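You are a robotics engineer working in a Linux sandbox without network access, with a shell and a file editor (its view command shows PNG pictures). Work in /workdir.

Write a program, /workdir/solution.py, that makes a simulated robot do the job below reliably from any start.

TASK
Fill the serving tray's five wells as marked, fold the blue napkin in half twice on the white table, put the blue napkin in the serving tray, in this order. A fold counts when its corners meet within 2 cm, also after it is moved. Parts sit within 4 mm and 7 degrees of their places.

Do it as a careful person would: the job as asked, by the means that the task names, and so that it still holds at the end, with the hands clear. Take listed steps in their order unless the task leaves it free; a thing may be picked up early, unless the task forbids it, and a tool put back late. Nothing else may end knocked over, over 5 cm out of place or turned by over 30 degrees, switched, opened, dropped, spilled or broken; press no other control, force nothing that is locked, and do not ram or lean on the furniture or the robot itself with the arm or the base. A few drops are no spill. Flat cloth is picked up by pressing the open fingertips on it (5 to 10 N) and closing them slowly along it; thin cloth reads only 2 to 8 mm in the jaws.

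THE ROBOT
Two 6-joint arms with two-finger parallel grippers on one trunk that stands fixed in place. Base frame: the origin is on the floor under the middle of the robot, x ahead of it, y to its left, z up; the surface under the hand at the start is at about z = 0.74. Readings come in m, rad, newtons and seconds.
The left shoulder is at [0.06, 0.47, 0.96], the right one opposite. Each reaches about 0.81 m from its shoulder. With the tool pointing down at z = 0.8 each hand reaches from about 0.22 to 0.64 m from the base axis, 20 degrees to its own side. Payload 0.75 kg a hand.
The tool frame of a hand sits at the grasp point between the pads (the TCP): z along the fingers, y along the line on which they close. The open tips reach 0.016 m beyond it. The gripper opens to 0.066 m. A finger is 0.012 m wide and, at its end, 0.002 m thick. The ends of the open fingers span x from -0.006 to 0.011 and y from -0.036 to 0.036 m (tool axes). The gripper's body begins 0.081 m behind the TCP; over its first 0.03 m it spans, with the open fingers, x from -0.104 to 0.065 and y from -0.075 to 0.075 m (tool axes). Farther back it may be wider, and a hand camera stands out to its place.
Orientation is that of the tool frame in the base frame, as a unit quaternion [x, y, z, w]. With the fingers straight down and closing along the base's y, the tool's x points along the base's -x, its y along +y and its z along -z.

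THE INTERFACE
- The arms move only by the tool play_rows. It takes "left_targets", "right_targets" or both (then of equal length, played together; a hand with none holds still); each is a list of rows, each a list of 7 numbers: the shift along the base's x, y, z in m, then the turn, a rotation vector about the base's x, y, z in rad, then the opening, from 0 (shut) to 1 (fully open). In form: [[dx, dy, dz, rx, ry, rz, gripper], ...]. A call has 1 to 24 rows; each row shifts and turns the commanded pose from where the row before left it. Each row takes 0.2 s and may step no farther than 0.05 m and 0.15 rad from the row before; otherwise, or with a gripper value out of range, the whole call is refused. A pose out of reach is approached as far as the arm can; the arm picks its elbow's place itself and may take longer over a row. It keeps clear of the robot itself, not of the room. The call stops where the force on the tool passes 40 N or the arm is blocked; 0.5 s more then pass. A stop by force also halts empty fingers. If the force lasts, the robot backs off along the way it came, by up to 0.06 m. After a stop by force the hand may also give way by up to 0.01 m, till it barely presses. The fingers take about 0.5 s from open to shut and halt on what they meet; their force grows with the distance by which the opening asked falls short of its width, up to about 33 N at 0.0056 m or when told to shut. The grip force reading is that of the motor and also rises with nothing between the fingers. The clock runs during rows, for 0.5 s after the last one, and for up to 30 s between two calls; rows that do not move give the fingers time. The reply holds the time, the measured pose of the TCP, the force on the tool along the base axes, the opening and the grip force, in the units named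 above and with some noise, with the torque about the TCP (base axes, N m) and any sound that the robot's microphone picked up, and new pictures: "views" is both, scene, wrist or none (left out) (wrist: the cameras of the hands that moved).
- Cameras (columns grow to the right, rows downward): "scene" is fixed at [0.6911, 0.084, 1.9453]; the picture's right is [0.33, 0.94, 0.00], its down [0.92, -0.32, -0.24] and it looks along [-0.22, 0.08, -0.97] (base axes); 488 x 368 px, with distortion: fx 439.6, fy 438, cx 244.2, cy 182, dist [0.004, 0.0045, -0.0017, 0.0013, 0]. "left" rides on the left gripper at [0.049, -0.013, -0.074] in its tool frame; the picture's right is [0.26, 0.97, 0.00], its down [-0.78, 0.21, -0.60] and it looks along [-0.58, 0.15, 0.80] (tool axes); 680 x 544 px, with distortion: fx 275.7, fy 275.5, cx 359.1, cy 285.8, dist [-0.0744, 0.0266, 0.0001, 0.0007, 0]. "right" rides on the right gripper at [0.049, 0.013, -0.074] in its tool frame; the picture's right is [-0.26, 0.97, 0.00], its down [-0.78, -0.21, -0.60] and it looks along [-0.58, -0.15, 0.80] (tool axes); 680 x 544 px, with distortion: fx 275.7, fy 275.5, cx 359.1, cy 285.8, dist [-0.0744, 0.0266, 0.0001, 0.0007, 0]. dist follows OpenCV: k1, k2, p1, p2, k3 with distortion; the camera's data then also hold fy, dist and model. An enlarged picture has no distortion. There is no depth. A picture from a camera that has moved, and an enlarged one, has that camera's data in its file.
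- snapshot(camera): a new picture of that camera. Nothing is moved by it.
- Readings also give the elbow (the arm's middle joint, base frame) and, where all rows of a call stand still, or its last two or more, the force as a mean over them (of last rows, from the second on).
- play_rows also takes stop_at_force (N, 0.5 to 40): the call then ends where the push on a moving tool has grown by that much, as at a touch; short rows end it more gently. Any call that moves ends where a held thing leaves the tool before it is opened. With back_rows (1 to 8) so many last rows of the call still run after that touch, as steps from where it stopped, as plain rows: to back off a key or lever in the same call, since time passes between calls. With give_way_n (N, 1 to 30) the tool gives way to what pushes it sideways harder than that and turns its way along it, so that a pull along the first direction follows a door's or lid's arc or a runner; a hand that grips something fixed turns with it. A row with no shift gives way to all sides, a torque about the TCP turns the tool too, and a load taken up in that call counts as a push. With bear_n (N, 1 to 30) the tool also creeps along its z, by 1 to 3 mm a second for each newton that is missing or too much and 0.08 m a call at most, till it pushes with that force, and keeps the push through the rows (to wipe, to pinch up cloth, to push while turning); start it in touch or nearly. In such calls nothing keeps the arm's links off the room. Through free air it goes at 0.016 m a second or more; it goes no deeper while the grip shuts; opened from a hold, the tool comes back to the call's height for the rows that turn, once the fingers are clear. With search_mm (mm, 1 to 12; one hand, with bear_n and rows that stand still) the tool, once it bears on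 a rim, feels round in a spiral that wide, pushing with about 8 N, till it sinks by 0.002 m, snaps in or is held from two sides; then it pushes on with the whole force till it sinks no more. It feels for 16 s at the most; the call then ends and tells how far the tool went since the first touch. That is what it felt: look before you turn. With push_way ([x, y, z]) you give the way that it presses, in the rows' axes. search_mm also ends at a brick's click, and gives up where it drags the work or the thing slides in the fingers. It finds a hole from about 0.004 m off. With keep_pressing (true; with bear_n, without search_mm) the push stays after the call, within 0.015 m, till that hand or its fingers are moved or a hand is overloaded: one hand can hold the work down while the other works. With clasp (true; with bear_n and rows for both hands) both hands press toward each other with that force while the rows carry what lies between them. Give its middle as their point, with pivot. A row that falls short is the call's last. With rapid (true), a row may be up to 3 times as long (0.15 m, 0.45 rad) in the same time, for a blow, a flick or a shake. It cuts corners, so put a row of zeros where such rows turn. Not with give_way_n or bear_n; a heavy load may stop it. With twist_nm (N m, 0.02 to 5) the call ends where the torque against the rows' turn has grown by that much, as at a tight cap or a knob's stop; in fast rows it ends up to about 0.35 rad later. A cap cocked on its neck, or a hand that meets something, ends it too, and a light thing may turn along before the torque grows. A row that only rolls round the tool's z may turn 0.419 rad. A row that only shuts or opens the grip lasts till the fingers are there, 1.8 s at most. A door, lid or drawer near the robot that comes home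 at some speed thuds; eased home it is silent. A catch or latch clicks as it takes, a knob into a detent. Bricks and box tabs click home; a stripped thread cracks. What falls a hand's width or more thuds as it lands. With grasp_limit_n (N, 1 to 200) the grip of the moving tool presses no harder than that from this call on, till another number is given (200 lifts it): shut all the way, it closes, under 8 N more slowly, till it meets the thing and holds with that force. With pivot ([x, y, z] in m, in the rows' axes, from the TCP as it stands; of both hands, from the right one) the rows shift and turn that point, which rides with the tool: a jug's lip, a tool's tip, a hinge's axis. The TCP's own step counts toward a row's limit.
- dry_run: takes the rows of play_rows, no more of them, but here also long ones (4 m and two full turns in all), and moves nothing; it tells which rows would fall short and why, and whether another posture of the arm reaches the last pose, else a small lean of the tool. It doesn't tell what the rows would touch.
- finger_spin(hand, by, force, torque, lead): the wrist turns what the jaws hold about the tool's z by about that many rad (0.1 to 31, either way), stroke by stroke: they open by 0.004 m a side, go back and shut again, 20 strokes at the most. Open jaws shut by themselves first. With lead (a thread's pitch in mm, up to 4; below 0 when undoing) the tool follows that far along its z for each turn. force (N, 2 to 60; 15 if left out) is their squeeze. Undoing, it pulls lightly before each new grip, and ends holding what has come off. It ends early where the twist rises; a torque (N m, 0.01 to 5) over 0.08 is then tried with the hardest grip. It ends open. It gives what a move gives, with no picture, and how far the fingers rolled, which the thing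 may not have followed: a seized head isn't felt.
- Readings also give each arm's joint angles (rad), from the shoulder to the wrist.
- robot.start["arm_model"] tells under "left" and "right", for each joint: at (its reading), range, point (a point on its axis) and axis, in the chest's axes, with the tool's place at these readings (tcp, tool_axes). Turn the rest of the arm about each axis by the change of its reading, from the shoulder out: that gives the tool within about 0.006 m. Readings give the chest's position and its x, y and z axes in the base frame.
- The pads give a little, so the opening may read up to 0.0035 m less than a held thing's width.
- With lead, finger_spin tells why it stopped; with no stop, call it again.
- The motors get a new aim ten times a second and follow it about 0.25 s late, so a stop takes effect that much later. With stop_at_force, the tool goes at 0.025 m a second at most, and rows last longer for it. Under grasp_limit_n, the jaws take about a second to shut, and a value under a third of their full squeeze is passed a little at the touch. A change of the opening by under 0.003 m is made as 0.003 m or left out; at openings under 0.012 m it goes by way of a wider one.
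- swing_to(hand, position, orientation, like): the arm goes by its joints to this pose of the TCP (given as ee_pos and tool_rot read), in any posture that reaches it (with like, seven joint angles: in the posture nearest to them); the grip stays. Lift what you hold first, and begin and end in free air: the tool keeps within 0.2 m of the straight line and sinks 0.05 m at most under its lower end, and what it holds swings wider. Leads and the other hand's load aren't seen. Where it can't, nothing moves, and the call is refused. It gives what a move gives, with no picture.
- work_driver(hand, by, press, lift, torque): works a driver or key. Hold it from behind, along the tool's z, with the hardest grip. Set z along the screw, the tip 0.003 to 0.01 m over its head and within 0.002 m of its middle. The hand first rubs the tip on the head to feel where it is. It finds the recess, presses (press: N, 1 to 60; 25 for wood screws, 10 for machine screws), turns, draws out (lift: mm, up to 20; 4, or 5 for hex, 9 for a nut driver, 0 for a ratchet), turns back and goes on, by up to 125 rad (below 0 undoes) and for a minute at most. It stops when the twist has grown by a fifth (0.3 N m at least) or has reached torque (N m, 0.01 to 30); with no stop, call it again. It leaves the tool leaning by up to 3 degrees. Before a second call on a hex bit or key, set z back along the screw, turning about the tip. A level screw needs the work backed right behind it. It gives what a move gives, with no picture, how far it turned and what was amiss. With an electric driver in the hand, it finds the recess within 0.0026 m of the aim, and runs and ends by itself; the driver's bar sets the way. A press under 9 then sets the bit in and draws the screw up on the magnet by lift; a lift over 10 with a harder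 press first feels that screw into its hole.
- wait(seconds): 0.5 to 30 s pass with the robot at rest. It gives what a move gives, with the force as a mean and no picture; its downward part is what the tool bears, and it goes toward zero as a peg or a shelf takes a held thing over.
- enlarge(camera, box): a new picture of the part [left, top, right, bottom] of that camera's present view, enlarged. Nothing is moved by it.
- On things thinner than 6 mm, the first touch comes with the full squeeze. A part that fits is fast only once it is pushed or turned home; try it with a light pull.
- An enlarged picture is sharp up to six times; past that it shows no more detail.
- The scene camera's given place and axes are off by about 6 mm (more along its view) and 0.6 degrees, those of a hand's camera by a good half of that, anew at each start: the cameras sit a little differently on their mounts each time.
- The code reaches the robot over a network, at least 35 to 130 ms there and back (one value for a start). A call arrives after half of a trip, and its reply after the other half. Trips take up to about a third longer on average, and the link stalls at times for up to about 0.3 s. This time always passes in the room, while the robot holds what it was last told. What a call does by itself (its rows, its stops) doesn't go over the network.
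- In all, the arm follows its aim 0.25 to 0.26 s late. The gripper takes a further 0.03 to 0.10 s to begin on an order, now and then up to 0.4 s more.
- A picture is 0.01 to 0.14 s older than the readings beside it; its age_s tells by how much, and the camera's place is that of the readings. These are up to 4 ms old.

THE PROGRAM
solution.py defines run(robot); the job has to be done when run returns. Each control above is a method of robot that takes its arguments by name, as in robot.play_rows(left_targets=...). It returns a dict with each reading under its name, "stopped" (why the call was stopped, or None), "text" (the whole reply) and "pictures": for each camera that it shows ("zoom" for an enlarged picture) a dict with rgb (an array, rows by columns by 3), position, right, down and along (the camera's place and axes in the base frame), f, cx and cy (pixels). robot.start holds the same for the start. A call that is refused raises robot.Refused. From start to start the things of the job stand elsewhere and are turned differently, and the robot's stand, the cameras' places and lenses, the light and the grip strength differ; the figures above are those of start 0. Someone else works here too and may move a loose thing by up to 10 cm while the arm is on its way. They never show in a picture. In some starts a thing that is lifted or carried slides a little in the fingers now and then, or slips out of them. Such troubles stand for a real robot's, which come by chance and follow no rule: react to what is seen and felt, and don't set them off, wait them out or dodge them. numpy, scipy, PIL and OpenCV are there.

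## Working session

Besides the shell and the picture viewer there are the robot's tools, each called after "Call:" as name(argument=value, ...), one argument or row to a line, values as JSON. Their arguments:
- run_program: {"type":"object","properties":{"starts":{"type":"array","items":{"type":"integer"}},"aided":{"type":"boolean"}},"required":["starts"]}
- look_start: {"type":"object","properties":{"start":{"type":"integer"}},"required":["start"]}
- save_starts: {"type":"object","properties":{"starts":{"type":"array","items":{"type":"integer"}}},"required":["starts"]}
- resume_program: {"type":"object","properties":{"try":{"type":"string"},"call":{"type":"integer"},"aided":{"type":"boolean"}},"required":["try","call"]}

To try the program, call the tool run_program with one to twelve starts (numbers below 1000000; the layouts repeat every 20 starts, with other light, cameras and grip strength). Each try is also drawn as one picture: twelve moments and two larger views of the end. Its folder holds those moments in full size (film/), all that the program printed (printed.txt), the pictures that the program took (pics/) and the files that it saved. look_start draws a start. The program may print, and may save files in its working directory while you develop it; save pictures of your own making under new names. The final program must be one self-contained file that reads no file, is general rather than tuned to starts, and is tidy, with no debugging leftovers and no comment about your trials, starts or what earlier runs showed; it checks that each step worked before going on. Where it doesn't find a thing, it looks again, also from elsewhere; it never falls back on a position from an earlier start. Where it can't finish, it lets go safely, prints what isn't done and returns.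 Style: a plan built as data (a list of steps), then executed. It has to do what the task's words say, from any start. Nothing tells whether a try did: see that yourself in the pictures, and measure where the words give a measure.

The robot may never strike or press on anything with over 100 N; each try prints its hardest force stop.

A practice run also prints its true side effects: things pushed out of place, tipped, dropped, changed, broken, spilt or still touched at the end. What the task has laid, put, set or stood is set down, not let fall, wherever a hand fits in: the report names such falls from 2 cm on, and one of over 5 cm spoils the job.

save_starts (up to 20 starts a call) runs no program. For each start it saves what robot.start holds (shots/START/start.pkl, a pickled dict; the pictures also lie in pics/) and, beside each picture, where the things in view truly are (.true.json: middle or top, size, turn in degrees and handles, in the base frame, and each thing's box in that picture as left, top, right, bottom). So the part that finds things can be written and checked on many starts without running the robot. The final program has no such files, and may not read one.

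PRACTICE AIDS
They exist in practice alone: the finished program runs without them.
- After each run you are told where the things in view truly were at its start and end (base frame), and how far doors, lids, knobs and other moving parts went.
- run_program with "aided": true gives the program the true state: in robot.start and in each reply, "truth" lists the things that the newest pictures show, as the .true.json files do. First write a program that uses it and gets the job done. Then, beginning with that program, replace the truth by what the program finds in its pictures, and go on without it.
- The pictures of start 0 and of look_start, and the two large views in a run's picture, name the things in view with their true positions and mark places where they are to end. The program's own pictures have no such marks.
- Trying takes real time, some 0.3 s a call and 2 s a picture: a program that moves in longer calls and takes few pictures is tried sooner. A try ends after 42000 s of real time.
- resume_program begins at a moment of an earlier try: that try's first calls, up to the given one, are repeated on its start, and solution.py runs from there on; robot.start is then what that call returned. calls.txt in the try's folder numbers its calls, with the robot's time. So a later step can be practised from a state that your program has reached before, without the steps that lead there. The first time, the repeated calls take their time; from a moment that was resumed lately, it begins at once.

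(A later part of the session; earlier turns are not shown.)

Call:
run_program(
  starts=[1,2,3,5,7,8,9,10,11,12,15,19],
  aided=true,
)

```text
start 1: the program crashed; ended at 0 s after 0 calls; force stops 0; side effects: none; picture: runs/029_start1/film.png
truly, at the start (base frame, m): serving tray middle [0.503, 0.396, 0.756], turned -98.0 degrees; juice glass middle [0.481, 0.313, 0.786], turned -98.0 degrees; green dip pot middle [0.393, 0.371, 0.769], turned -98.0 degrees; yellow butter pot middle [0.407, 0.47, 0.767], turned -98.0 degrees; white salt shaker middle [0.506, 0.492, 0.773], turned -98.0 degrees; black pepper shaker middle [0.494, 0.407, 0.773], turned -98.0 degrees; blue napkin middle [0.485, -0.081, 0.74], its own corners [[0.329, 0.131, 0.741], [0.28, -0.227, 0.741], [0.633, -0.286, 0.741], [0.685, 0.074, 0.741]], 100% lying open; white table top [0.52, 0.13, 0.74], turned -90.0 degrees; serving tray top [0.462, 0.402, 0.746], turned -98.0 degrees
truly, at the end (base frame, m): serving tray middle [0.503, 0.396, 0.756], turned -98.0 degrees; juice glass middle [0.481, 0.313, 0.786], turned -98.0 degrees; green dip pot middle [0.393, 0.371, 0.769], turned -98.0 degrees; yellow butter pot middle [0.407, 0.47, 0.767], turned -98.0 degrees; white salt shaker middle [0.506, 0.492, 0.773], turned -98.0 degrees; black pepper shaker middle [0.494, 0.407, 0.773], turned -98.0 degrees; blue napkin middle [0.485, -0.081, 0.74], its own corners [[0.329, 0.131, 0.741], [0.28, -0.227, 0.741], [0.633, -0.286, 0.741], [0.685, 0.074, 0.741]], 100% lying open; white table top [0.52, 0.13, 0.74], turned -90.0 degrees; serving tray top [0.462, 0.402, 0.746], turned -98.0 degrees
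Traceback (most recent call last):
KeyError: 'run'

start 2: the program crashed; ended at 0 s after 0 calls; force stops 0; side effects: none; picture: runs/029_start2/film.png
truly, at the start (base frame, m): serving tray middle [0.565, 0.343, 0.756], turned -88.0 degrees; juice glass middle [0.557, 0.258, 0.786], turned -88.0 degrees; green dip pot middle [0.461, 0.3, 0.769], turned -88.0 degrees; yellow butter pot middle [0.458, 0.4, 0.767], turned -88.0 degrees; white salt shaker middle [0.552, 0.438, 0.773], turned -88.0 degrees; black pepper shaker middle [0.554, 0.353, 0.773], turned -88.0 degrees; blue napkin middle [0.442, -0.074, 0.74], its own corners [[0.27, 0.125, 0.741], [0.247, -0.237, 0.741], [0.606, -0.266, 0.741], [0.628, 0.096, 0.741]], 100% lying open; white table top [0.52, 0.13, 0.74], turned -90.0 degrees; serving tray top [0.523, 0.342, 0.746], turned -88.0 degrees
truly, at the end (base frame, m): serving tray middle [0.565, 0.343, 0.756], turned -88.0 degrees; juice glass middle [0.557, 0.258, 0.786], turned -88.0 degrees; green dip pot middle [0.461, 0.3, 0.769], turned -88.0 degrees; yellow butter pot middle [0.458, 0.4, 0.767], turned -88.0 degrees; white salt shaker middle [0.552, 0.438, 0.773], turned -88.0 degrees; black pepper shaker middle [0.554, 0.353, 0.773], turned -88.0 degrees; blue napkin middle [0.442, -0.074, 0.74], its own corners [[0.27, 0.125, 0.741], [0.247, -0.237, 0.741], [0.606, -0.266, 0.741], [0.628, 0.096, 0.741]], 100% lying open; white table top [0.52, 0.13, 0.74], turned -90.0 degrees; serving tray top [0.523, 0.342, 0.746], turned -88.0 degrees
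Traceback (most recent call last):
KeyError: 'run'

start 3: the program crashed; ended at 0 s after 0 calls; force stops 0; side effects: none; picture: runs/029_start3/film.png
truly, at the start (base frame, m): serving tray middle [0.558, 0.372, 0.756], turned -77.0 degrees; juice glass middle [0.567, 0.287, 0.786], turned -77.0 degrees; green dip pot middle [0.464, 0.31, 0.769], turned -77.0 degrees; yellow butter pot middle [0.442, 0.408, 0.767], turned -77.0 degrees; white salt shaker middle [0.527, 0.463, 0.773], turned -77.0 degrees; black pepper shaker middle [0.546, 0.38, 0.773], turned -77.0 degrees; blue napkin middle [0.495, -0.02, 0.74], its own corners [[0.311, 0.169, 0.741], [0.309, -0.194, 0.741], [0.67, -0.203, 0.741], [0.672, 0.161, 0.741]], 100% lying open; white table top [0.57, 0.13, 0.74], turned -90.0 degrees; serving tray top [0.517, 0.363, 0.746], turned -77.0 degrees
truly, at the end (base frame, m): serving tray middle [0.558, 0.372, 0.756], turned -77.0 degrees; juice glass middle [0.567, 0.287, 0.786], turned -77.0 degrees; green dip pot middle [0.464, 0.31, 0.769], turned -77.0 degrees; yellow butter pot middle [0.442, 0.408, 0.767], turned -77.0 degrees; white salt shaker middle [0.527, 0.463, 0.773], turned -77.0 degrees; black pepper shaker middle [0.546, 0.38, 0.773], turned -77.0 degrees; blue napkin middle [0.495, -0.02, 0.74], its own corners [[0.311, 0.169, 0.741], [0.309, -0.194, 0.741], [0.67, -0.203, 0.741], [0.672, 0.161, 0.741]], 100% lying open; white table top [0.57, 0.13, 0.74], turned -90.0 degrees; serving tray top [0.517, 0.363, 0.746], turned -77.0 degrees
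Traceback (most recent call last):
KeyError: 'run'

start 5: the program crashed; ended at 0 s after 0 calls; force stops 0; side effects: none; picture: runs/029_start5/film.png
truly, at the start (base frame, m): serving tray middle [0.476, 0.392, 0.756], turned 81.0 degrees; juice glass middle [0.499, 0.475, 0.786], turned 81.0 degrees; green dip pot middle [0.586, 0.416, 0.769], turned 81.0 degrees; yellow butter pot middle [0.57, 0.317, 0.767], turned 81.0 degrees; white salt shaker middle [0.471, 0.297, 0.773], turned 81.0 degrees; black pepper shaker middle [0.484, 0.381, 0.773], turned 81.0 degrees; blue napkin middle [0.479, -0.053, 0.74], its own corners [[0.296, 0.136, 0.741], [0.293, -0.227, 0.741], [0.653, -0.236, 0.741], [0.656, 0.127, 0.741]], 100% lying open; white table top [0.57, 0.13, 0.74], turned -90.0 degrees; serving tray top [0.517, 0.386, 0.746], turned 81.0 degrees
truly, at the end (base frame, m): serving tray middle [0.476, 0.392, 0.756], turned 81.0 degrees; juice glass middle [0.499, 0.475, 0.786], turned 81.0 degrees; green dip pot middle [0.586, 0.416, 0.769], turned 81.0 degrees; yellow butter pot middle [0.57, 0.317, 0.767], turned 81.0 degrees; white salt shaker middle [0.471, 0.297, 0.773], turned 81.0 degrees; black pepper shaker middle [0.484, 0.381, 0.773], turned 81.0 degrees; blue napkin middle [0.479, -0.053, 0.74], its own corners [[0.296, 0.136, 0.741], [0.293, -0.227, 0.741], [0.653, -0.236, 0.741], [0.656, 0.127, 0.741]], 100% lying open; white table top [0.57, 0.13, 0.74], turned -90.0 degrees; serving tray top [0.517, 0.386, 0.746], turned 81.0 degrees
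Traceback (most recent call last):
KeyError: 'run'

start 7: the program crashed; ended at 0 s after 0 calls; force stops 0; side effects: none; picture: runs/029_start7/film.png
truly, at the start (base frame, m): serving tray middle [0.461, 0.385, 0.756], turned 177.0 degrees; juice glass middle [0.377, 0.399, 0.786], turned 177.0 degrees; green dip pot middle [0.427, 0.492, 0.769], turned 177.0 degrees; yellow butter pot middle [0.526, 0.487, 0.767], turned 177.0 degrees; white salt shaker middle [0.557, 0.39, 0.773], turned 177.0 degrees; black pepper shaker middle [0.472, 0.394, 0.773], turned 177.0 degrees; blue napkin middle [0.481, -0.078, 0.74], its own corners [[0.306, 0.119, 0.741], [0.288, -0.244, 0.741], [0.647, -0.268, 0.741], [0.665, 0.094, 0.741]], 100% lying open; white table top [0.57, 0.13, 0.74], turned -90.0 degrees; serving tray top [0.463, 0.426, 0.746], turned 177.0 degrees
truly, at the end (base frame, m): serving tray middle [0.461, 0.385, 0.756], turned 177.0 degrees; juice glass middle [0.377, 0.399, 0.786], turned 177.0 degrees; green dip pot middle [0.427, 0.492, 0.769], turned 177.0 degrees; yellow butter pot middle [0.526, 0.487, 0.767], turned 177.0 degrees; white salt shaker middle [0.557, 0.39, 0.773], turned 177.0 degrees; black pepper shaker middle [0.472, 0.394, 0.773], turned 177.0 degrees; blue napkin middle [0.481, -0.078, 0.74], its own corners [[0.306, 0.119, 0.741], [0.288, -0.244, 0.741], [0.647, -0.268, 0.741], [0.665, 0.094, 0.741]], 100% lying open; white table top [0.57, 0.13, 0.74], turned -90.0 degrees; serving tray top [0.463, 0.426, 0.746], turned 177.0 degrees
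Traceback (most recent call last):
KeyError: 'run'

start 8: the program crashed; ended at 0 s after 0 calls; force stops 0; side effects: none; picture: runs/029_start8/film.png
truly, at the start (base frame, m): serving tray middle [0.453, 0.354, 0.756], turned -94.0 degrees; juice glass middle [0.437, 0.27, 0.786], turned -94.0 degrees; green dip pot middle [0.346, 0.321, 0.769], turned -94.0 degrees; yellow butter pot middle [0.352, 0.421, 0.767], turned -94.0 degrees; white salt shaker middle [0.449, 0.45, 0.773], turned -94.0 degrees; black pepper shaker middle [0.444, 0.365, 0.773], turned -94.0 degrees; blue napkin middle [0.424, -0.084, 0.74], its own corners [[0.265, 0.126, 0.741], [0.219, -0.234, 0.741], [0.575, -0.287, 0.741], [0.621, 0.074, 0.741]], 100% lying open; white table top [0.52, 0.08, 0.74], turned -90.0 degrees; serving tray top [0.412, 0.357, 0.746], turned -94.0 degrees
truly, at the end (base frame, m): serving tray middle [0.453, 0.354, 0.756], turned -94.0 degrees; juice glass middle [0.437, 0.27, 0.786], turned -94.0 degrees; green dip pot middle [0.346, 0.321, 0.769], turned -94.0 degrees; yellow butter pot middle [0.352, 0.421, 0.767], turned -94.0 degrees; white salt shaker middle [0.449, 0.45, 0.773], turned -94.0 degrees; black pepper shaker middle [0.444, 0.365, 0.773], turned -94.0 degrees; blue napkin middle [0.424, -0.084, 0.74], its own corners [[0.265, 0.126, 0.741], [0.219, -0.234, 0.741], [0.575, -0.287, 0.741], [0.621, 0.074, 0.741]], 100% lying open; white table top [0.52, 0.08, 0.74], turned -90.0 degrees; serving tray top [0.412, 0.357, 0.746], turned -94.0 degrees
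Traceback (most recent call last):
KeyError: 'run'

start 9: the program crashed; ended at 0 s after 0 calls; force stops 0; side effects: none; picture: runs/029_start9/film.png
truly, at the start (base frame, m): serving tray middle [0.446, 0.347, 0.756], turned -91.0 degrees; juice glass middle [0.434, 0.262, 0.786], turned -91.0 degrees; green dip pot middle [0.34, 0.309, 0.769], turned -91.0 degrees; yellow butter pot middle [0.342, 0.409, 0.767], turned -91.0 degrees; white salt shaker middle [0.438, 0.442, 0.773], turned -91.0 degrees; black pepper shaker middle [0.436, 0.357, 0.773], turned -91.0 degrees; blue napkin middle [0.462, -0.107, 0.74], its own corners [[0.293, 0.095, 0.741], [0.264, -0.267, 0.741], [0.623, -0.302, 0.741], [0.651, 0.06, 0.741]], 100% lying open; white table top [0.52, 0.08, 0.74], turned -90.0 degrees; serving tray top [0.405, 0.348, 0.746], turned -91.0 degrees
truly, at the end (base frame, m): serving tray middle [0.446, 0.347, 0.756], turned -91.0 degrees; juice glass middle [0.434, 0.262, 0.786], turned -91.0 degrees; green dip pot middle [0.34, 0.309, 0.769], turned -91.0 degrees; yellow butter pot middle [0.342, 0.409, 0.767], turned -91.0 degrees; white salt shaker middle [0.438, 0.442, 0.773], turned -91.0 degrees; black pepper shaker middle [0.436, 0.357, 0.773], turned -91.0 degrees; blue napkin middle [0.462, -0.107, 0.74], its own corners [[0.293, 0.095, 0.741], [0.264, -0.267, 0.741], [0.623, -0.302, 0.741], [0.651, 0.06, 0.741]], 100% lying open; white table top [0.52, 0.08, 0.74], turned -90.0 degrees; serving tray top [0.405, 0.348, 0.746], turned -91.0 degrees
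Traceback (most recent call last):
KeyError: 'run'

start 10: the program crashed; ended at 0 s after 0 calls; force stops 0; side effects: none; picture: runs/029_start10/film.png
truly, at the start (base frame, m): serving tray middle [0.608, 0.373, 0.756], turned -12.0 degrees; juice glass middle [0.69, 0.347, 0.786], turned -12.0 degrees; green dip pot middle [0.627, 0.263, 0.769], turned -12.0 degrees; yellow butter pot middle [0.529, 0.283, 0.767], turned -12.0 degrees; white salt shaker middle [0.513, 0.383, 0.773], turned -12.0 degrees; black pepper shaker middle [0.597, 0.366, 0.773], turned -12.0 degrees; blue napkin middle [0.506, -0.069, 0.74], its own corners [[0.336, 0.132, 0.741], [0.309, -0.229, 0.741], [0.667, -0.263, 0.741], [0.695, 0.099, 0.741]], 100% lying open; white table top [0.57, 0.13, 0.74], turned -90.0 degrees; serving tray top [0.6, 0.333, 0.746], turned -12.0 degrees
truly, at the end (base frame, m): serving tray middle [0.608, 0.373, 0.756], turned -12.0 degrees; juice glass middle [0.69, 0.347, 0.786], turned -12.0 degrees; green dip pot middle [0.627, 0.263, 0.769], turned -12.0 degrees; yellow butter pot middle [0.529, 0.283, 0.767], turned -12.0 degrees; white salt shaker middle [0.513, 0.383, 0.773], turned -12.0 degrees; black pepper shaker middle [0.597, 0.366, 0.773], turned -12.0 degrees; blue napkin middle [0.506, -0.069, 0.74], its own corners [[0.336, 0.132, 0.741], [0.309, -0.229, 0.741], [0.667, -0.263, 0.741], [0.695, 0.099, 0.741]], 100% lying open; white table top [0.57, 0.13, 0.74], turned -90.0 degrees; serving tray top [0.6, 0.333, 0.746], turned -12.0 degrees
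Traceback (most recent call last):
KeyError: 'run'

start 11: the program crashed; ended at 0 s after 0 calls; force stops 0; side effects: none; picture: runs/029_start11/film.png
truly, at the start (base frame, m): serving tray middle [0.527, 0.384, 0.756], turned 85.0 degrees; juice glass middle [0.544, 0.468, 0.786], turned 85.0 degrees; green dip pot middle [0.635, 0.415, 0.769], turned 85.0 degrees; yellow butter pot middle [0.627, 0.316, 0.767], turned 85.0 degrees; white salt shaker middle [0.529, 0.289, 0.773], turned 85.0 degrees; black pepper shaker middle [0.536, 0.373, 0.773], turned 85.0 degrees; blue napkin middle [0.467, -0.003, 0.74], its own corners [[0.259, 0.158, 0.741], [0.308, -0.202, 0.741], [0.665, -0.159, 0.741], [0.616, 0.201, 0.741]], 100% lying open; white table top [0.52, 0.18, 0.74], turned -90.0 degrees; serving tray top [0.569, 0.381, 0.746], turned 85.0 degrees
truly, at the end (base frame, m): serving tray middle [0.527, 0.384, 0.756], turned 85.0 degrees; juice glass middle [0.544, 0.468, 0.786], turned 85.0 degrees; green dip pot middle [0.635, 0.415, 0.769], turned 85.0 degrees; yellow butter pot middle [0.627, 0.316, 0.767], turned 85.0 degrees; white salt shaker middle [0.529, 0.289, 0.773], turned 85.0 degrees; black pepper shaker middle [0.536, 0.373, 0.773], turned 85.0 degrees; blue napkin middle [0.467, -0.003, 0.74], its own corners [[0.259, 0.158, 0.741], [0.308, -0.202, 0.741], [0.665, -0.159, 0.741], [0.616, 0.201, 0.741]], 100% lying open; white table top [0.52, 0.18, 0.74], turned -90.0 degrees; serving tray top [0.569, 0.381, 0.746], turned 85.0 degrees
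Traceback (most recent call last):
KeyError: 'run'

start 12: the program crashed; ended at 0 s after 0 calls; force stops 0; side effects: none; picture: runs/029_start12/film.png
truly, at the start (base frame, m): serving tray middle [0.477, 0.351, 0.756], turned -92.0 degrees; juice glass middle [0.464, 0.266, 0.786], turned -92.0 degrees; green dip pot middle [0.37, 0.315, 0.769], turned -92.0 degrees; yellow butter pot middle [0.374, 0.415, 0.767], turned -92.0 degrees; white salt shaker middle [0.47, 0.446, 0.773], turned -92.0 degrees; black pepper shaker middle [0.467, 0.361, 0.773], turned -92.0 degrees; blue napkin middle [0.453, -0.127, 0.74], its own corners [[0.232, 0.016, 0.741], [0.311, -0.338, 0.741], [0.664, -0.266, 0.741], [0.585, 0.088, 0.741]], 100% lying open; white table top [0.52, 0.08, 0.74], turned -90.0 degrees; serving tray top [0.435, 0.353, 0.746], turned -92.0 degrees
truly, at the end (base frame, m): serving tray middle [0.477, 0.351, 0.756], turned -92.0 degrees; juice glass middle [0.464, 0.266, 0.786], turned -92.0 degrees; green dip pot middle [0.37, 0.315, 0.769], turned -92.0 degrees; yellow butter pot middle [0.374, 0.415, 0.767], turned -92.0 degrees; white salt shaker middle [0.47, 0.446, 0.773], turned -92.0 degrees; black pepper shaker middle [0.467, 0.361, 0.773], turned -92.0 degrees; blue napkin middle [0.453, -0.127, 0.74], its own corners [[0.232, 0.016, 0.741], [0.311, -0.338, 0.741], [0.664, -0.266, 0.741], [0.585, 0.088, 0.741]], 100% lying open; white table top [0.52, 0.08, 0.74], turned -90.0 degrees; serving tray top [0.435, 0.353, 0.746], turned -92.0 degrees
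Traceback (most recent call last):
KeyError: 'run'

start 15: the program crashed; ended at 0 s after 0 calls; force stops 0; side effects: none; picture: runs/029_start15/film.png
truly, at the start (base frame, m): serving tray middle [0.538, 0.354, 0.756], turned 87.0 degrees; juice glass middle [0.553, 0.438, 0.786], turned 87.0 degrees; green dip pot middle [0.645, 0.388, 0.769], turned 87.0 degrees; yellow butter pot middle [0.639, 0.288, 0.767], turned 87.0 degrees; white salt shaker middle [0.543, 0.258, 0.773], turned 87.0 degrees; black pepper shaker middle [0.547, 0.343, 0.773], turned 87.0 degrees; blue napkin middle [0.495, -0.02, 0.74], its own corners [[0.311, 0.169, 0.741], [0.309, -0.194, 0.741], [0.67, -0.203, 0.741], [0.672, 0.161, 0.741]], 100% lying open; white table top [0.57, 0.13, 0.74], turned -90.0 degrees; serving tray top [0.579, 0.351, 0.746], turned 87.0 degrees
truly, at the end (base frame, m): serving tray middle [0.538, 0.354, 0.756], turned 87.0 degrees; juice glass middle [0.553, 0.438, 0.786], turned 87.0 degrees; green dip pot middle [0.645, 0.388, 0.769], turned 87.0 degrees; yellow butter pot middle [0.639, 0.288, 0.767], turned 87.0 degrees; white salt shaker middle [0.543, 0.258, 0.773], turned 87.0 degrees; black pepper shaker middle [0.547, 0.343, 0.773], turned 87.0 degrees; blue napkin middle [0.495, -0.02, 0.74], its own corners [[0.311, 0.169, 0.741], [0.309, -0.194, 0.741], [0.67, -0.203, 0.741], [0.672, 0.161, 0.741]], 100% lying open; white table top [0.57, 0.13, 0.74], turned -90.0 degrees; serving tray top [0.579, 0.351, 0.746], turned 87.0 degrees
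Traceback (most recent call last):
KeyError: 'run'

start 19: the program crashed; ended at 0 s after 0 calls; force stops 0; side effects: none; picture: runs/029_start19/film.png
truly, at the start (base frame, m): serving tray middle [0.567, 0.369, 0.756], turned 71.0 degrees; juice glass middle [0.604, 0.446, 0.786], turned 71.0 degrees; green dip pot middle [0.679, 0.372, 0.769], turned 71.0 degrees; yellow butter pot middle [0.646, 0.278, 0.767], turned 71.0 degrees; white salt shaker middle [0.545, 0.276, 0.773], turned 71.0 degrees; black pepper shaker middle [0.573, 0.356, 0.773], turned 71.0 degrees; blue napkin middle [0.527, -0.059, 0.74], its own corners [[0.355, 0.141, 0.741], [0.331, -0.221, 0.741], [0.69, -0.252, 0.741], [0.714, 0.11, 0.741]], 100% lying open; white table top [0.57, 0.13, 0.74], turned -90.0 degrees; serving tray top [0.606, 0.356, 0.746], turned 71.0 degrees
truly, at the end (base frame, m): serving tray middle [0.567, 0.369, 0.756], turned 71.0 degrees; juice glass middle [0.604, 0.446, 0.786], turned 71.0 degrees; green dip pot middle [0.679, 0.372, 0.769], turned 71.0 degrees; yellow butter pot middle [0.646, 0.278, 0.767], turned 71.0 degrees; white salt shaker middle [0.545, 0.276, 0.773], turned 71.0 degrees; black pepper shaker middle [0.573, 0.356, 0.773], turned 71.0 degrees; blue napkin middle [0.527, -0.059, 0.74], its own corners [[0.355, 0.141, 0.741], [0.331, -0.221, 0.741], [0.69, -0.252, 0.741], [0.714, 0.11, 0.741]], 100% lying open; white table top [0.57, 0.13, 0.74], turned -90.0 degrees; serving tray top [0.606, 0.356, 0.746], turned 71.0 degrees
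Traceback (most recent call last):
KeyError: 'run'
```

```bash
cd /workdir && grep -n "^def run" -B1 -A14 runs/028_start20/solution.py | tail -20; cat dev/build.sh
```

```text
1305-    return int(re.search(r"start(\d+)", os.getcwd()).group(1))
1306:def run(robot):
1307-    try: trial(robot)
1308-    except Trouble as t: say("TROUBLE", t)
1309-    except Exception:
1310-        import traceback; say("CRASH", traceback.format_exc())
1311-        if LOG is None: raise
1312-def trial(robot):
1313-    body = Body(Spy(robot)); tray = Tray()
1314-    get_bearings(body, tray)
1315-    for part in PARTS:
1316-        say("PART", part.name); fill_well(body, tray, part)
1317-    tray.survey(body); say("SEATED", len(tray.seated))
#!/bin/bash
cd /workdir; cat src/[a-y]_*.py src/z_dev.py "$@" > solution.py; python3 -m py_compile solution.py
```

```bash
cd /workdir && sed -n '1306,1311p' runs/028_start20/solution.py >> src/z_dev.py && cat > dev/build.sh <<'EOF'
#!/bin/bash
cd /workdir; cat src/[a-y]_*.py src/z_dev.py "$@" > solution.py; python3 -m py_compile solution.py && python3 -c "
import runpy; m=runpy.run_path('solution.py'); assert 'run' in m and 'trial' in m; print('built')"
EOF
dev/build.sh dev/e16.py
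```

```text
built
```

Call:
run_program(
  starts=[1,2,3,5,7,8,9,10,11,12,15,19],
  aided=true,
)

```text
start 1: the program ran to its end; ended at 4 s after 2 calls; force stops 0; side effects: none; picture: runs/030_start1/film.png
truly, at the start (base frame, m): serving tray middle [0.503, 0.396, 0.756], turned -98.0 degrees; juice glass middle [0.481, 0.313, 0.786], turned -98.0 degrees; green dip pot middle [0.393, 0.371, 0.769], turned -98.0 degrees; yellow butter pot middle [0.407, 0.47, 0.767], turned -98.0 degrees; white salt shaker middle [0.506, 0.492, 0.773], turned -98.0 degrees; black pepper shaker middle [0.494, 0.407, 0.773], turned -98.0 degrees; blue napkin middle [0.485, -0.081, 0.74], its own corners [[0.329, 0.131, 0.741], [0.28, -0.227, 0.741], [0.633, -0.286, 0.741], [0.685, 0.074, 0.741]], 100% lying open; white table top [0.52, 0.13, 0.74], turned -90.0 degrees; serving tray top [0.462, 0.402, 0.746], turned -98.0 degrees
truly, at the end (base frame, m): serving tray middle [0.503, 0.396, 0.756], turned -98.0 degrees; juice glass middle [0.481, 0.313, 0.786], turned -98.0 degrees; green dip pot middle [0.393, 0.371, 0.769], turned -98.0 degrees; yellow butter pot middle [0.407, 0.47, 0.767], turned -98.0 degrees; white salt shaker middle [0.506, 0.492, 0.773], turned -98.0 degrees; black pepper shaker middle [0.494, 0.407, 0.773], turned -98.0 degrees; blue napkin middle [0.485, -0.081, 0.74], its own corners [[0.329, 0.131, 0.741], [0.28, -0.227, 0.741], [0.633, -0.286, 0.741], [0.685, 0.074, 0.741]], 100% lying open; white table top [0.52, 0.13, 0.74], turned -90.0 degrees; serving tray top [0.462, 0.402, 0.746], turned -98.0 degrees; yellow screw cap middle [0.28, -0.493, 0.757], turned 0.0 degrees; blue screw cap middle [0.28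, -0.558, 0.757], turned 0.0 degrees; red screw cap middle [0.28, -0.428, 0.757], turned 0.0 degrees; white dripper middle [0.355, -0.501, 0.76], turned 0.0 degrees; white dripper middle [0.355, -0.453, 0.76], turned 0.0 degrees; white dripper middle [0.355, -0.549, 0.76], turned 0.0 degrees; green screw cap middle [0.28, -0.623, 0.757], turned 0.0 degrees

start 2: the program ran to its end; ended at 4 s after 2 calls; force stops 0; side effects: none; picture: runs/030_start2/film.png
truly, at the start (base frame, m): serving tray middle [0.565, 0.343, 0.756], turned -88.0 degrees; juice glass middle [0.557, 0.258, 0.786], turned -88.0 degrees; green dip pot middle [0.461, 0.3, 0.769], turned -88.0 degrees; yellow butter pot middle [0.458, 0.4, 0.767], turned -88.0 degrees; white salt shaker middle [0.552, 0.438, 0.773], turned -88.0 degrees; black pepper shaker middle [0.554, 0.353, 0.773], turned -88.0 degrees; blue napkin middle [0.442, -0.074, 0.74], its own corners [[0.27, 0.125, 0.741], [0.247, -0.237, 0.741], [0.606, -0.266, 0.741], [0.628, 0.096, 0.741]], 100% lying open; white table top [0.52, 0.13, 0.74], turned -90.0 degrees; serving tray top [0.523, 0.342, 0.746], turned -88.0 degrees
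truly, at the end (base frame, m): serving tray middle [0.565, 0.343, 0.756], turned -88.0 degrees; juice glass middle [0.557, 0.258, 0.786], turned -88.0 degrees; green dip pot middle [0.461, 0.3, 0.769], turned -88.0 degrees; yellow butter pot middle [0.458, 0.4, 0.767], turned -88.0 degrees; white salt shaker middle [0.552, 0.438, 0.773], turned -88.0 degrees; black pepper shaker middle [0.554, 0.353, 0.773], turned -88.0 degrees; blue napkin middle [0.442, -0.074, 0.74], its own corners [[0.27, 0.125, 0.741], [0.247, -0.237, 0.741], [0.606, -0.266, 0.741], [0.628, 0.096, 0.741]], 100% lying open; white table top [0.52, 0.13, 0.74], turned -90.0 degrees; serving tray top [0.523, 0.342, 0.746], turned -88.0 degrees; yellow screw cap middle [0.28, -0.493, 0.757], turned 0.0 degrees; blue screw cap middle [0.28, -0.558, 0.757], turned 0.0 degrees; red screw cap middle [0.28, -0.428, 0.757], turned 0.0 degrees; white dripper middle [0.355, -0.501, 0.76], turned 0.0 degrees; white dripper middle [0.355, -0.453, 0.76], turned 0.0 degrees; white dripper middle [0.355, -0.549, 0.76], turned 0.0 degrees; green screw cap middle [0.28, -0.623, 0.757], turned 0.0 degrees

start 3: the program ran to its end; ended at 4 s after 2 calls; force stops 0; side effects: none; picture: runs/030_start3/film.png
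truly, at the start (base frame, m): serving tray middle [0.558, 0.372, 0.756], turned -77.0 degrees; juice glass middle [0.567, 0.287, 0.786], turned -77.0 degrees; green dip pot middle [0.464, 0.31, 0.769], turned -77.0 degrees; yellow butter pot middle [0.442, 0.408, 0.767], turned -77.0 degrees; white salt shaker middle [0.527, 0.463, 0.773], turned -77.0 degrees; black pepper shaker middle [0.546, 0.38, 0.773], turned -77.0 degrees; blue napkin middle [0.495, -0.02, 0.74], its own corners [[0.311, 0.169, 0.741], [0.309, -0.194, 0.741], [0.67, -0.203, 0.741], [0.672, 0.161, 0.741]], 100% lying open; white table top [0.57, 0.13, 0.74], turned -90.0 degrees; serving tray top [0.517, 0.363, 0.746], turned -77.0 degrees
truly, at the end (base frame, m): serving tray middle [0.558, 0.372, 0.756], turned -77.0 degrees; juice glass middle [0.567, 0.287, 0.786], turned -77.0 degrees; green dip pot middle [0.464, 0.31, 0.769], turned -77.0 degrees; yellow butter pot middle [0.442, 0.408, 0.767], turned -77.0 degrees; white salt shaker middle [0.527, 0.463, 0.773], turned -77.0 degrees; black pepper shaker middle [0.546, 0.38, 0.773], turned -77.0 degrees; blue napkin middle [0.495, -0.02, 0.74], its own corners [[0.311, 0.169, 0.741], [0.309, -0.194, 0.741], [0.67, -0.203, 0.741], [0.672, 0.161, 0.741]], 100% lying open; white table top [0.57, 0.13, 0.74], turned -90.0 degrees; serving tray top [0.517, 0.363, 0.746], turned -77.0 degrees; yellow screw cap middle [0.33, -0.493, 0.757], turned 0.0 degrees; blue screw cap middle [0.33, -0.558, 0.757], turned 0.0 degrees; red screw cap middle [0.33, -0.428, 0.757], turned 0.0 degrees; green screw cap middle [0.33, -0.623, 0.757], turned 0.0 degrees; white dripper middle [0.405, -0.501, 0.76], turned 0.0 degrees; white dripper middle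 [0.405, -0.549, 0.76], turned 0.0 degrees; white dripper middle [0.405, -0.453, 0.76], turned 0.0 degrees

start 5: the program ran to its end; ended at 4 s after 2 calls; force stops 0; side effects: none; picture: runs/030_start5/film.png
truly, at the start (base frame, m): serving tray middle [0.476, 0.392, 0.756], turned 81.0 degrees; juice glass middle [0.499, 0.475, 0.786], turned 81.0 degrees; green dip pot middle [0.586, 0.416, 0.769], turned 81.0 degrees; yellow butter pot middle [0.57, 0.317, 0.767], turned 81.0 degrees; white salt shaker middle [0.471, 0.297, 0.773], turned 81.0 degrees; black pepper shaker middle [0.484, 0.381, 0.773], turned 81.0 degrees; blue napkin middle [0.479, -0.053, 0.74], its own corners [[0.296, 0.136, 0.741], [0.293, -0.227, 0.741], [0.653, -0.236, 0.741], [0.656, 0.127, 0.741]], 100% lying open; white table top [0.57, 0.13, 0.74], turned -90.0 degrees; serving tray top [0.517, 0.386, 0.746], turned 81.0 degrees
truly, at the end (base frame, m): serving tray middle [0.476, 0.392, 0.756], turned 81.0 degrees; juice glass middle [0.499, 0.475, 0.786], turned 81.0 degrees; green dip pot middle [0.586, 0.416, 0.769], turned 81.0 degrees; yellow butter pot middle [0.57, 0.317, 0.767], turned 81.0 degrees; white salt shaker middle [0.471, 0.297, 0.773], turned 81.0 degrees; black pepper shaker middle [0.484, 0.381, 0.773], turned 81.0 degrees; blue napkin middle [0.479, -0.053, 0.74], its own corners [[0.296, 0.136, 0.741], [0.293, -0.227, 0.741], [0.653, -0.236, 0.741], [0.656, 0.127, 0.741]], 100% lying open; white table top [0.57, 0.13, 0.74], turned -90.0 degrees; serving tray top [0.517, 0.386, 0.746], turned 81.0 degrees; yellow screw cap middle [0.33, -0.493, 0.757], turned 0.0 degrees; blue screw cap middle [0.33, -0.558, 0.757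], turned 0.0 degrees; red screw cap middle [0.33, -0.428, 0.757], turned 0.0 degrees; green screw cap middle [0.33, -0.623, 0.757], turned 0.0 degrees; white dripper middle [0.405, -0.501, 0.76], turned 0.0 degrees; white dripper middle [0.405, -0.453, 0.76], turned 0.0 degrees; white dripper middle [0.405, -0.549, 0.76], turned 0.0 degrees

start 7: the program ran to its end; ended at 4 s after 2 calls; force stops 0; side effects: none; picture: runs/030_start7/film.png
truly, at the start (base frame, m): serving tray middle [0.461, 0.385, 0.756], turned 177.0 degrees; juice glass middle [0.377, 0.399, 0.786], turned 177.0 degrees; green dip pot middle [0.427, 0.492, 0.769], turned 177.0 degrees; yellow butter pot middle [0.526, 0.487, 0.767], turned 177.0 degrees; white salt shaker middle [0.557, 0.39, 0.773], turned 177.0 degrees; black pepper shaker middle [0.472, 0.394, 0.773], turned 177.0 degrees; blue napkin middle [0.481, -0.078, 0.74], its own corners [[0.306, 0.119, 0.741], [0.288, -0.244, 0.741], [0.647, -0.268, 0.741], [0.665, 0.094, 0.741]], 100% lying open; white table top [0.57, 0.13, 0.74], turned -90.0 degrees; serving tray top [0.463, 0.426, 0.746], turned 177.0 degrees
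truly, at the end (base frame, m): serving tray middle [0.461, 0.385, 0.756], turned 177.0 degrees; juice glass middle [0.377, 0.399, 0.786], turned 177.0 degrees; green dip pot middle [0.427, 0.492, 0.769], turned 177.0 degrees; yellow butter pot middle [0.526, 0.487, 0.767], turned 177.0 degrees; white salt shaker middle [0.557, 0.39, 0.773], turned 177.0 degrees; black pepper shaker middle [0.472, 0.394, 0.773], turned 177.0 degrees; blue napkin middle [0.481, -0.078, 0.74], its own corners [[0.306, 0.119, 0.741], [0.288, -0.244, 0.741], [0.647, -0.268, 0.741], [0.665, 0.094, 0.741]], 100% lying open; white table top [0.57, 0.13, 0.74], turned -90.0 degrees; serving tray top [0.463, 0.426, 0.746], turned 177.0 degrees; yellow screw cap middle [0.33, -0.493, 0.757], turned 0.0 degrees; blue screw cap middle [0.33, -0.558, 0.757], turned 0.0 degrees; red screw cap middle [0.33, -0.428, 0.757], turned 0.0 degrees; green screw cap middle [0.33, -0.623, 0.757], turned 0.0 degrees; white dripper middle [0.405, -0.501, 0.76], turned 0.0 degrees; white dripper middle [0.405, -0.453, 0.76], turned 0.0 degrees; white dripper middle [0.405, -0.549, 0.76], turned 0.0 degrees

start 8: the program ran to its end; ended at 4 s after 2 calls; force stops 0; side effects: none; picture: runs/030_start8/film.png
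truly, at the start (base frame, m): serving tray middle [0.453, 0.354, 0.756], turned -94.0 degrees; juice glass middle [0.437, 0.27, 0.786], turned -94.0 degrees; green dip pot middle [0.346, 0.321, 0.769], turned -94.0 degrees; yellow butter pot middle [0.352, 0.421, 0.767], turned -94.0 degrees; white salt shaker middle [0.449, 0.45, 0.773], turned -94.0 degrees; black pepper shaker middle [0.444, 0.365, 0.773], turned -94.0 degrees; blue napkin middle [0.424, -0.084, 0.74], its own corners [[0.265, 0.126, 0.741], [0.219, -0.234, 0.741], [0.575, -0.287, 0.741], [0.621, 0.074, 0.741]], 100% lying open; white table top [0.52, 0.08, 0.74], turned -90.0 degrees; serving tray top [0.412, 0.357, 0.746], turned -94.0 degrees
truly, at the end (base frame, m): serving tray middle [0.453, 0.354, 0.756], turned -94.0 degrees; juice glass middle [0.437, 0.27, 0.786], turned -94.0 degrees; green dip pot middle [0.346, 0.321, 0.769], turned -94.0 degrees; yellow butter pot middle [0.352, 0.421, 0.767], turned -94.0 degrees; white salt shaker middle [0.449, 0.45, 0.773], turned -94.0 degrees; black pepper shaker middle [0.444, 0.365, 0.773], turned -94.0 degrees; blue napkin middle [0.424, -0.084, 0.74], its own corners [[0.265, 0.126, 0.741], [0.219, -0.234, 0.741], [0.575, -0.287, 0.741], [0.621, 0.074, 0.741]], 100% lying open; white table top [0.52, 0.08, 0.74], turned -90.0 degrees; serving tray top [0.412, 0.357, 0.746], turned -94.0 degrees; red screw cap middle [0.28, -0.478, 0.757], turned 0.0 degrees; yellow screw cap middle [0.28, -0.543, 0.757], turned 0.0 degrees; white dripper middle [0.355, -0.503, 0.76], turned 0.0 degrees; blue screw cap middle [0.28, -0.608, 0.757], turned 0.0 degrees; white dripper middle [0.355, -0.551, 0.76], turned 0.0 degrees; white dripper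 middle [0.355, -0.599, 0.76], turned 0.0 degrees; dripper stand middle [0.355, -0.575, 0.748], turned -90.0 degrees

start 9: the program ran to its end; ended at 4 s after 2 calls; force stops 0; side effects: none; picture: runs/030_start9/film.png
truly, at the start (base frame, m): serving tray middle [0.446, 0.347, 0.756], turned -91.0 degrees; juice glass middle [0.434, 0.262, 0.786], turned -91.0 degrees; green dip pot middle [0.34, 0.309, 0.769], turned -91.0 degrees; yellow butter pot middle [0.342, 0.409, 0.767], turned -91.0 degrees; white salt shaker middle [0.438, 0.442, 0.773], turned -91.0 degrees; black pepper shaker middle [0.436, 0.357, 0.773], turned -91.0 degrees; blue napkin middle [0.462, -0.107, 0.74], its own corners [[0.293, 0.095, 0.741], [0.264, -0.267, 0.741], [0.623, -0.302, 0.741], [0.651, 0.06, 0.741]], 100% lying open; white table top [0.52, 0.08, 0.74], turned -90.0 degrees; serving tray top [0.405, 0.348, 0.746], turned -91.0 degrees
truly, at the end (base frame, m): serving tray middle [0.446, 0.347, 0.756], turned -91.0 degrees; juice glass middle [0.434, 0.262, 0.786], turned -91.0 degrees; green dip pot middle [0.34, 0.309, 0.769], turned -91.0 degrees; yellow butter pot middle [0.342, 0.409, 0.767], turned -91.0 degrees; white salt shaker middle [0.438, 0.442, 0.773], turned -91.0 degrees; black pepper shaker middle [0.436, 0.357, 0.773], turned -91.0 degrees; blue napkin middle [0.462, -0.107, 0.74], its own corners [[0.293, 0.095, 0.741], [0.264, -0.267, 0.741], [0.623, -0.302, 0.741], [0.651, 0.06, 0.741]], 100% lying open; white table top [0.52, 0.08, 0.74], turned -90.0 degrees; serving tray top [0.405, 0.348, 0.746], turned -91.0 degrees; red screw cap middle [0.28, -0.478, 0.757], turned 0.0 degrees; yellow screw cap middle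 [0.28, -0.543, 0.757], turned 0.0 degrees; white dripper middle [0.355, -0.503, 0.76], turned 0.0 degrees; blue screw cap middle [0.28, -0.608, 0.757], turned 0.0 degrees; white dripper middle [0.355, -0.551, 0.76], turned 0.0 degrees; white dripper middle [0.355, -0.599, 0.76], turned 0.0 degrees; dripper stand middle [0.355, -0.575, 0.748], turned -90.0 degrees

start 10: the program ran to its end; ended at 4 s after 2 calls; force stops 0; side effects: none; picture: runs/030_start10/film.png
truly, at the start (base frame, m): serving tray middle [0.608, 0.373, 0.756], turned -12.0 degrees; juice glass middle [0.69, 0.347, 0.786], turned -12.0 degrees; green dip pot middle [0.627, 0.263, 0.769], turned -12.0 degrees; yellow butter pot middle [0.529, 0.283, 0.767], turned -12.0 degrees; white salt shaker middle [0.513, 0.383, 0.773], turned -12.0 degrees; black pepper shaker middle [0.597, 0.366, 0.773], turned -12.0 degrees; blue napkin middle [0.506, -0.069, 0.74], its own corners [[0.336, 0.132, 0.741], [0.309, -0.229, 0.741], [0.667, -0.263, 0.741], [0.695, 0.099, 0.741]], 100% lying open; white table top [0.57, 0.13, 0.74], turned -90.0 degrees; serving tray top [0.6, 0.333, 0.746], turned -12.0 degrees
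truly, at the end (base frame, m): serving tray middle [0.608, 0.373, 0.756], turned -12.0 degrees; juice glass middle [0.69, 0.347, 0.786], turned -12.0 degrees; green dip pot middle [0.627, 0.263, 0.769], turned -12.0 degrees; yellow butter pot middle [0.529, 0.283, 0.767], turned -12.0 degrees; white salt shaker middle [0.513, 0.383, 0.773], turned -12.0 degrees; black pepper shaker middle [0.597, 0.366, 0.773], turned -12.0 degrees; blue napkin middle [0.506, -0.069, 0.74], its own corners [[0.336, 0.132, 0.741], [0.309, -0.229, 0.741], [0.667, -0.263, 0.741], [0.695, 0.099, 0.741]], 100% lying open; white table top [0.57, 0.13, 0.74], turned -90.0 degrees; serving tray top [0.6, 0.333, 0.746], turned -12.0 degrees; yellow screw cap middle [0.33, -0.493, 0.757], turned 0.0 degrees; blue screw cap middle [0.33, -0.558, 0.757], turned 0.0 degrees; red screw cap middle [0.33, -0.428, 0.757], turned 0.0 degrees; green screw cap middle [0.33, -0.623, 0.757], turned 0.0 degrees; white dripper middle [0.405, -0.501, 0.76], turned 0.0 degrees; white dripper middle [0.405, -0.453, 0.76], turned 0.0 degrees; white dripper middle [0.405, -0.549, 0.76], turned 0.0 degrees

start 11: the program ran to its end; ended at 4 s after 2 calls; force stops 0; side effects: none; picture: runs/030_start11/film.png
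truly, at the start (base frame, m): serving tray middle [0.527, 0.384, 0.756], turned 85.0 degrees; juice glass middle [0.544, 0.468, 0.786], turned 85.0 degrees; green dip pot middle [0.635, 0.415, 0.769], turned 85.0 degrees; yellow butter pot middle [0.627, 0.316, 0.767], turned 85.0 degrees; white salt shaker middle [0.529, 0.289, 0.773], turned 85.0 degrees; black pepper shaker middle [0.536, 0.373, 0.773], turned 85.0 degrees; blue napkin middle [0.467, -0.003, 0.74], its own corners [[0.259, 0.158, 0.741], [0.308, -0.202, 0.741], [0.665, -0.159, 0.741], [0.616, 0.201, 0.741]], 100% lying open; white table top [0.52, 0.18, 0.74], turned -90.0 degrees; serving tray top [0.569, 0.381, 0.746], turned 85.0 degrees
truly, at the end (base frame, m): serving tray middle [0.527, 0.384, 0.756], turned 85.0 degrees; juice glass middle [0.544, 0.468, 0.786], turned 85.0 degrees; green dip pot middle [0.635, 0.415, 0.769], turned 85.0 degrees; yellow butter pot middle [0.627, 0.316, 0.767], turned 85.0 degrees; white salt shaker middle [0.529, 0.289, 0.773], turned 85.0 degrees; black pepper shaker middle [0.536, 0.373, 0.773], turned 85.0 degrees; blue napkin middle [0.467, -0.003, 0.74], its own corners [[0.259, 0.158, 0.741], [0.308, -0.202, 0.741], [0.665, -0.159, 0.741], [0.616, 0.201, 0.741]], 100% lying open; white table top [0.52, 0.18, 0.74], turned -90.0 degrees; serving tray top [0.569, 0.381, 0.746], turned 85.0 degrees; blue screw cap middle [0.28, -0.508, 0.757], turned 0.0 degrees; yellow screw cap middle [0.28, -0.443, 0.757], turned 0.0 degrees; green screw cap middle [0.28, -0.573, 0.757], turned 0.0 degrees; white dripper middle [0.355, -0.499, 0.76], turned 0.0 degrees; white dripper middle [0.355, -0.547, 0.76], turned 0.0 degrees; white dripper middle [0.355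, -0.451, 0.76], turned 0.0 degrees; red screw cap middle [0.28, -0.378, 0.757], turned 0.0 degrees

start 12: the program ran to its end; ended at 4 s after 2 calls; force stops 0; side effects: none; picture: runs/030_start12/film.png
truly, at the start (base frame, m): serving tray middle [0.477, 0.351, 0.756], turned -92.0 degrees; juice glass middle [0.464, 0.266, 0.786], turned -92.0 degrees; green dip pot middle [0.37, 0.315, 0.769], turned -92.0 degrees; yellow butter pot middle [0.374, 0.415, 0.767], turned -92.0 degrees; white salt shaker middle [0.47, 0.446, 0.773], turned -92.0 degrees; black pepper shaker middle [0.467, 0.361, 0.773], turned -92.0 degrees; blue napkin middle [0.453, -0.127, 0.74], its own corners [[0.232, 0.016, 0.741], [0.311, -0.338, 0.741], [0.664, -0.266, 0.741], [0.585, 0.088, 0.741]], 100% lying open; white table top [0.52, 0.08, 0.74], turned -90.0 degrees; serving tray top [0.435, 0.353, 0.746], turned -92.0 degrees
truly, at the end (base frame, m): serving tray middle [0.477, 0.351, 0.756], turned -92.0 degrees; juice glass middle [0.464, 0.266, 0.786], turned -92.0 degrees; green dip pot middle [0.37, 0.315, 0.769], turned -92.0 degrees; yellow butter pot middle [0.374, 0.415, 0.767], turned -92.0 degrees; white salt shaker middle [0.47, 0.446, 0.773], turned -92.0 degrees; black pepper shaker middle [0.467, 0.361, 0.773], turned -92.0 degrees; blue napkin middle [0.453, -0.127, 0.74], its own corners [[0.232, 0.016, 0.741], [0.311, -0.338, 0.741], [0.664, -0.266, 0.741], [0.585, 0.088, 0.741]], 100% lying open; white table top [0.52, 0.08, 0.74], turned -90.0 degrees; serving tray top [0.435, 0.353, 0.746], turned -92.0 degrees; red screw cap middle [0.28, -0.478, 0.757], turned 0.0 degrees; yellow screw cap middle [0.28, -0.543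, 0.757], turned 0.0 degrees; white dripper middle [0.355, -0.503, 0.76], turned 0.0 degrees; blue screw cap middle [0.28, -0.608, 0.757], turned 0.0 degrees; white dripper middle [0.355, -0.551, 0.76], turned 0.0 degrees; white dripper middle [0.355, -0.599, 0.76], turned 0.0 degrees; dripper stand middle [0.355, -0.575, 0.748], turned -90.0 degrees

start 15: the program ran to its end; ended at 4 s after 2 calls; force stops 0; side effects: none; picture: runs/030_start15/film.png
truly, at the start (base frame, m): serving tray middle [0.538, 0.354, 0.756], turned 87.0 degrees; juice glass middle [0.553, 0.438, 0.786], turned 87.0 degrees; green dip pot middle [0.645, 0.388, 0.769], turned 87.0 degrees; yellow butter pot middle [0.639, 0.288, 0.767], turned 87.0 degrees; white salt shaker middle [0.543, 0.258, 0.773], turned 87.0 degrees; black pepper shaker middle [0.547, 0.343, 0.773], turned 87.0 degrees; blue napkin middle [0.495, -0.02, 0.74], its own corners [[0.311, 0.169, 0.741], [0.309, -0.194, 0.741], [0.67, -0.203, 0.741], [0.672, 0.161, 0.741]], 100% lying open; white table top [0.57, 0.13, 0.74], turned -90.0 degrees; serving tray top [0.579, 0.351, 0.746], turned 87.0 degrees
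truly, at the end (base frame, m): serving tray middle [0.538, 0.354, 0.756], turned 87.0 degrees; juice glass middle [0.553, 0.438, 0.786], turned 87.0 degrees; green dip pot middle [0.645, 0.388, 0.769], turned 87.0 degrees; yellow butter pot middle [0.639, 0.288, 0.767], turned 87.0 degrees; white salt shaker middle [0.543, 0.258, 0.773], turned 87.0 degrees; black pepper shaker middle [0.547, 0.343, 0.773], turned 87.0 degrees; blue napkin middle [0.495, -0.02, 0.74], its own corners [[0.311, 0.169, 0.741], [0.309, -0.194, 0.741], [0.67, -0.203, 0.741], [0.672, 0.161, 0.741]], 100% lying open; white table top [0.57, 0.13, 0.74], turned -90.0 degrees; serving tray top [0.579, 0.351, 0.746], turned 87.0 degrees; yellow screw cap middle [0.33, -0.493, 0.757], turned 0.0 degrees; blue screw cap middle [0.33, -0.558, 0.757], turned 0.0 degrees; red screw cap middle [0.33, -0.428, 0.757], turned 0.0 degrees; green screw cap middle [0.33, -0.623, 0.757], turned 0.0 degrees; white dripper middle [0.405, -0.501, 0.76], turned 0.0 degrees; white dripper middle [0.405, -0.549, 0.76], turned 0.0 degrees; white dripper middle [0.405, -0.453, 0.76], turned 0.0 degrees

start 19: the program ran to its end; ended at 4 s after 2 calls; force stops 0; side effects: none; picture: runs/030_start19/film.png
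truly, at the start (base frame, m): serving tray middle [0.567, 0.369, 0.756], turned 71.0 degrees; juice glass middle [0.604, 0.446, 0.786], turned 71.0 degrees; green dip pot middle [0.679, 0.372, 0.769], turned 71.0 degrees; yellow butter pot middle [0.646, 0.278, 0.767], turned 71.0 degrees; white salt shaker middle [0.545, 0.276, 0.773], turned 71.0 degrees; black pepper shaker middle [0.573, 0.356, 0.773], turned 71.0 degrees; blue napkin middle [0.527, -0.059, 0.74], its own corners [[0.355, 0.141, 0.741], [0.331, -0.221, 0.741], [0.69, -0.252, 0.741], [0.714, 0.11, 0.741]], 100% lying open; white table top [0.57, 0.13, 0.74], turned -90.0 degrees; serving tray top [0.606, 0.356, 0.746], turned 71.0 degrees
truly, at the end (base frame, m): serving tray middle [0.567, 0.369, 0.756], turned 71.0 degrees; juice glass middle [0.604, 0.446, 0.786], turned 71.0 degrees; green dip pot middle [0.679, 0.372, 0.769], turned 71.0 degrees; yellow butter pot middle [0.646, 0.278, 0.767], turned 71.0 degrees; white salt shaker middle [0.545, 0.276, 0.773], turned 71.0 degrees; black pepper shaker middle [0.573, 0.356, 0.773], turned 71.0 degrees; blue napkin middle [0.527, -0.059, 0.74], its own corners [[0.355, 0.141, 0.741], [0.331, -0.221, 0.741], [0.69, -0.252, 0.741], [0.714, 0.11, 0.741]], 100% lying open; white table top [0.57, 0.13, 0.74], turned -90.0 degrees; serving tray top [0.606, 0.356, 0.746], turned 71.0 degrees; yellow screw cap middle [0.33, -0.493, 0.757], turned 0.0 degrees; red screw cap middle [0.33, -0.428, 0.757], turned 0.0 degrees; blue screw cap middle [0.33, -0.558, 0.757], turned 0.0 degrees; green screw cap middle [0.33, -0.623, 0.757], turned 0.0 degrees; white dripper middle [0.405, -0.501, 0.76], turned 0.0 degrees; white dripper middle [0.405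, -0.453, 0.76], turned 0.0 degrees; white dripper middle [0.405, -0.549, 0.76], turned 0.0 degrees
```

```bash
cd /workdir && tail -n 20 runs/030_start1/log.txt; tail -qn 2 runs/030_start*/log.txt | cut -c1-150 | sort | uniq -c | sort -rn | head -5
```

```text
VARIANT {'shift': 0.0, 'opening1': 0.047, 'low': 0.007, 'from': 0.042, 'depth': 0.023, 'yaw': 31, 'nip': (0.016, 0.024, 0.045), 'slack': 0.002, 'top_y': 0.14, 'top_h': 0.19, 'mid_h': 0.12, 'aside': 0.0, 'tail': 0.036, 'lay_h': 0.014, 'open_r': 0.04, 'wipe': 0.0}
[1] t=4.2 (3) | l [ 240.8  557.9 1005.7] e[ 0.8 -2.1  5.7] F[5. 1. 1.] w66.0 | r [ 238.4 -497.6 1014.4] e[-1.6  2.4 14.4] F[ 4. -0.  1.] w66.0 
CRASH Traceback (most recent call last):
  File "solution.py", line 1572, in run
    try: trial(robot)
         ~~~~~^^^^^^^
  File "solution.py", line 1603, in trial
    cloth = see_napkin(body, (0.24, -0.34), (0.72, 0.24), 0.0015); weave = Weave(cloth); map_truth(weave)
                                                                                         ~~~~~~~~~^^^^^^^
  File "solution.py", line 1557, in map_truth
    SEEN[0] = cv2.estimateAffinePartial2D(corners()[:, :2], seen, method=cv2.LMEDS)[0]
              ~~~~~~~~~~~~~~~~~~~~~~~~~~~^^^^^^^^^^^^^^^^^^^^^^^^^^^^^^^^^^^^^^^^^^
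cv2.error: OpenCV(4.12.0) /io/opencv/modules/calib3d/src/ptsetreg.cpp:1108: error: (-215:Assertion failed) count >= 0 && to.checkVector(2) == count in function 'estimateAffinePartial2D'


     24 
```

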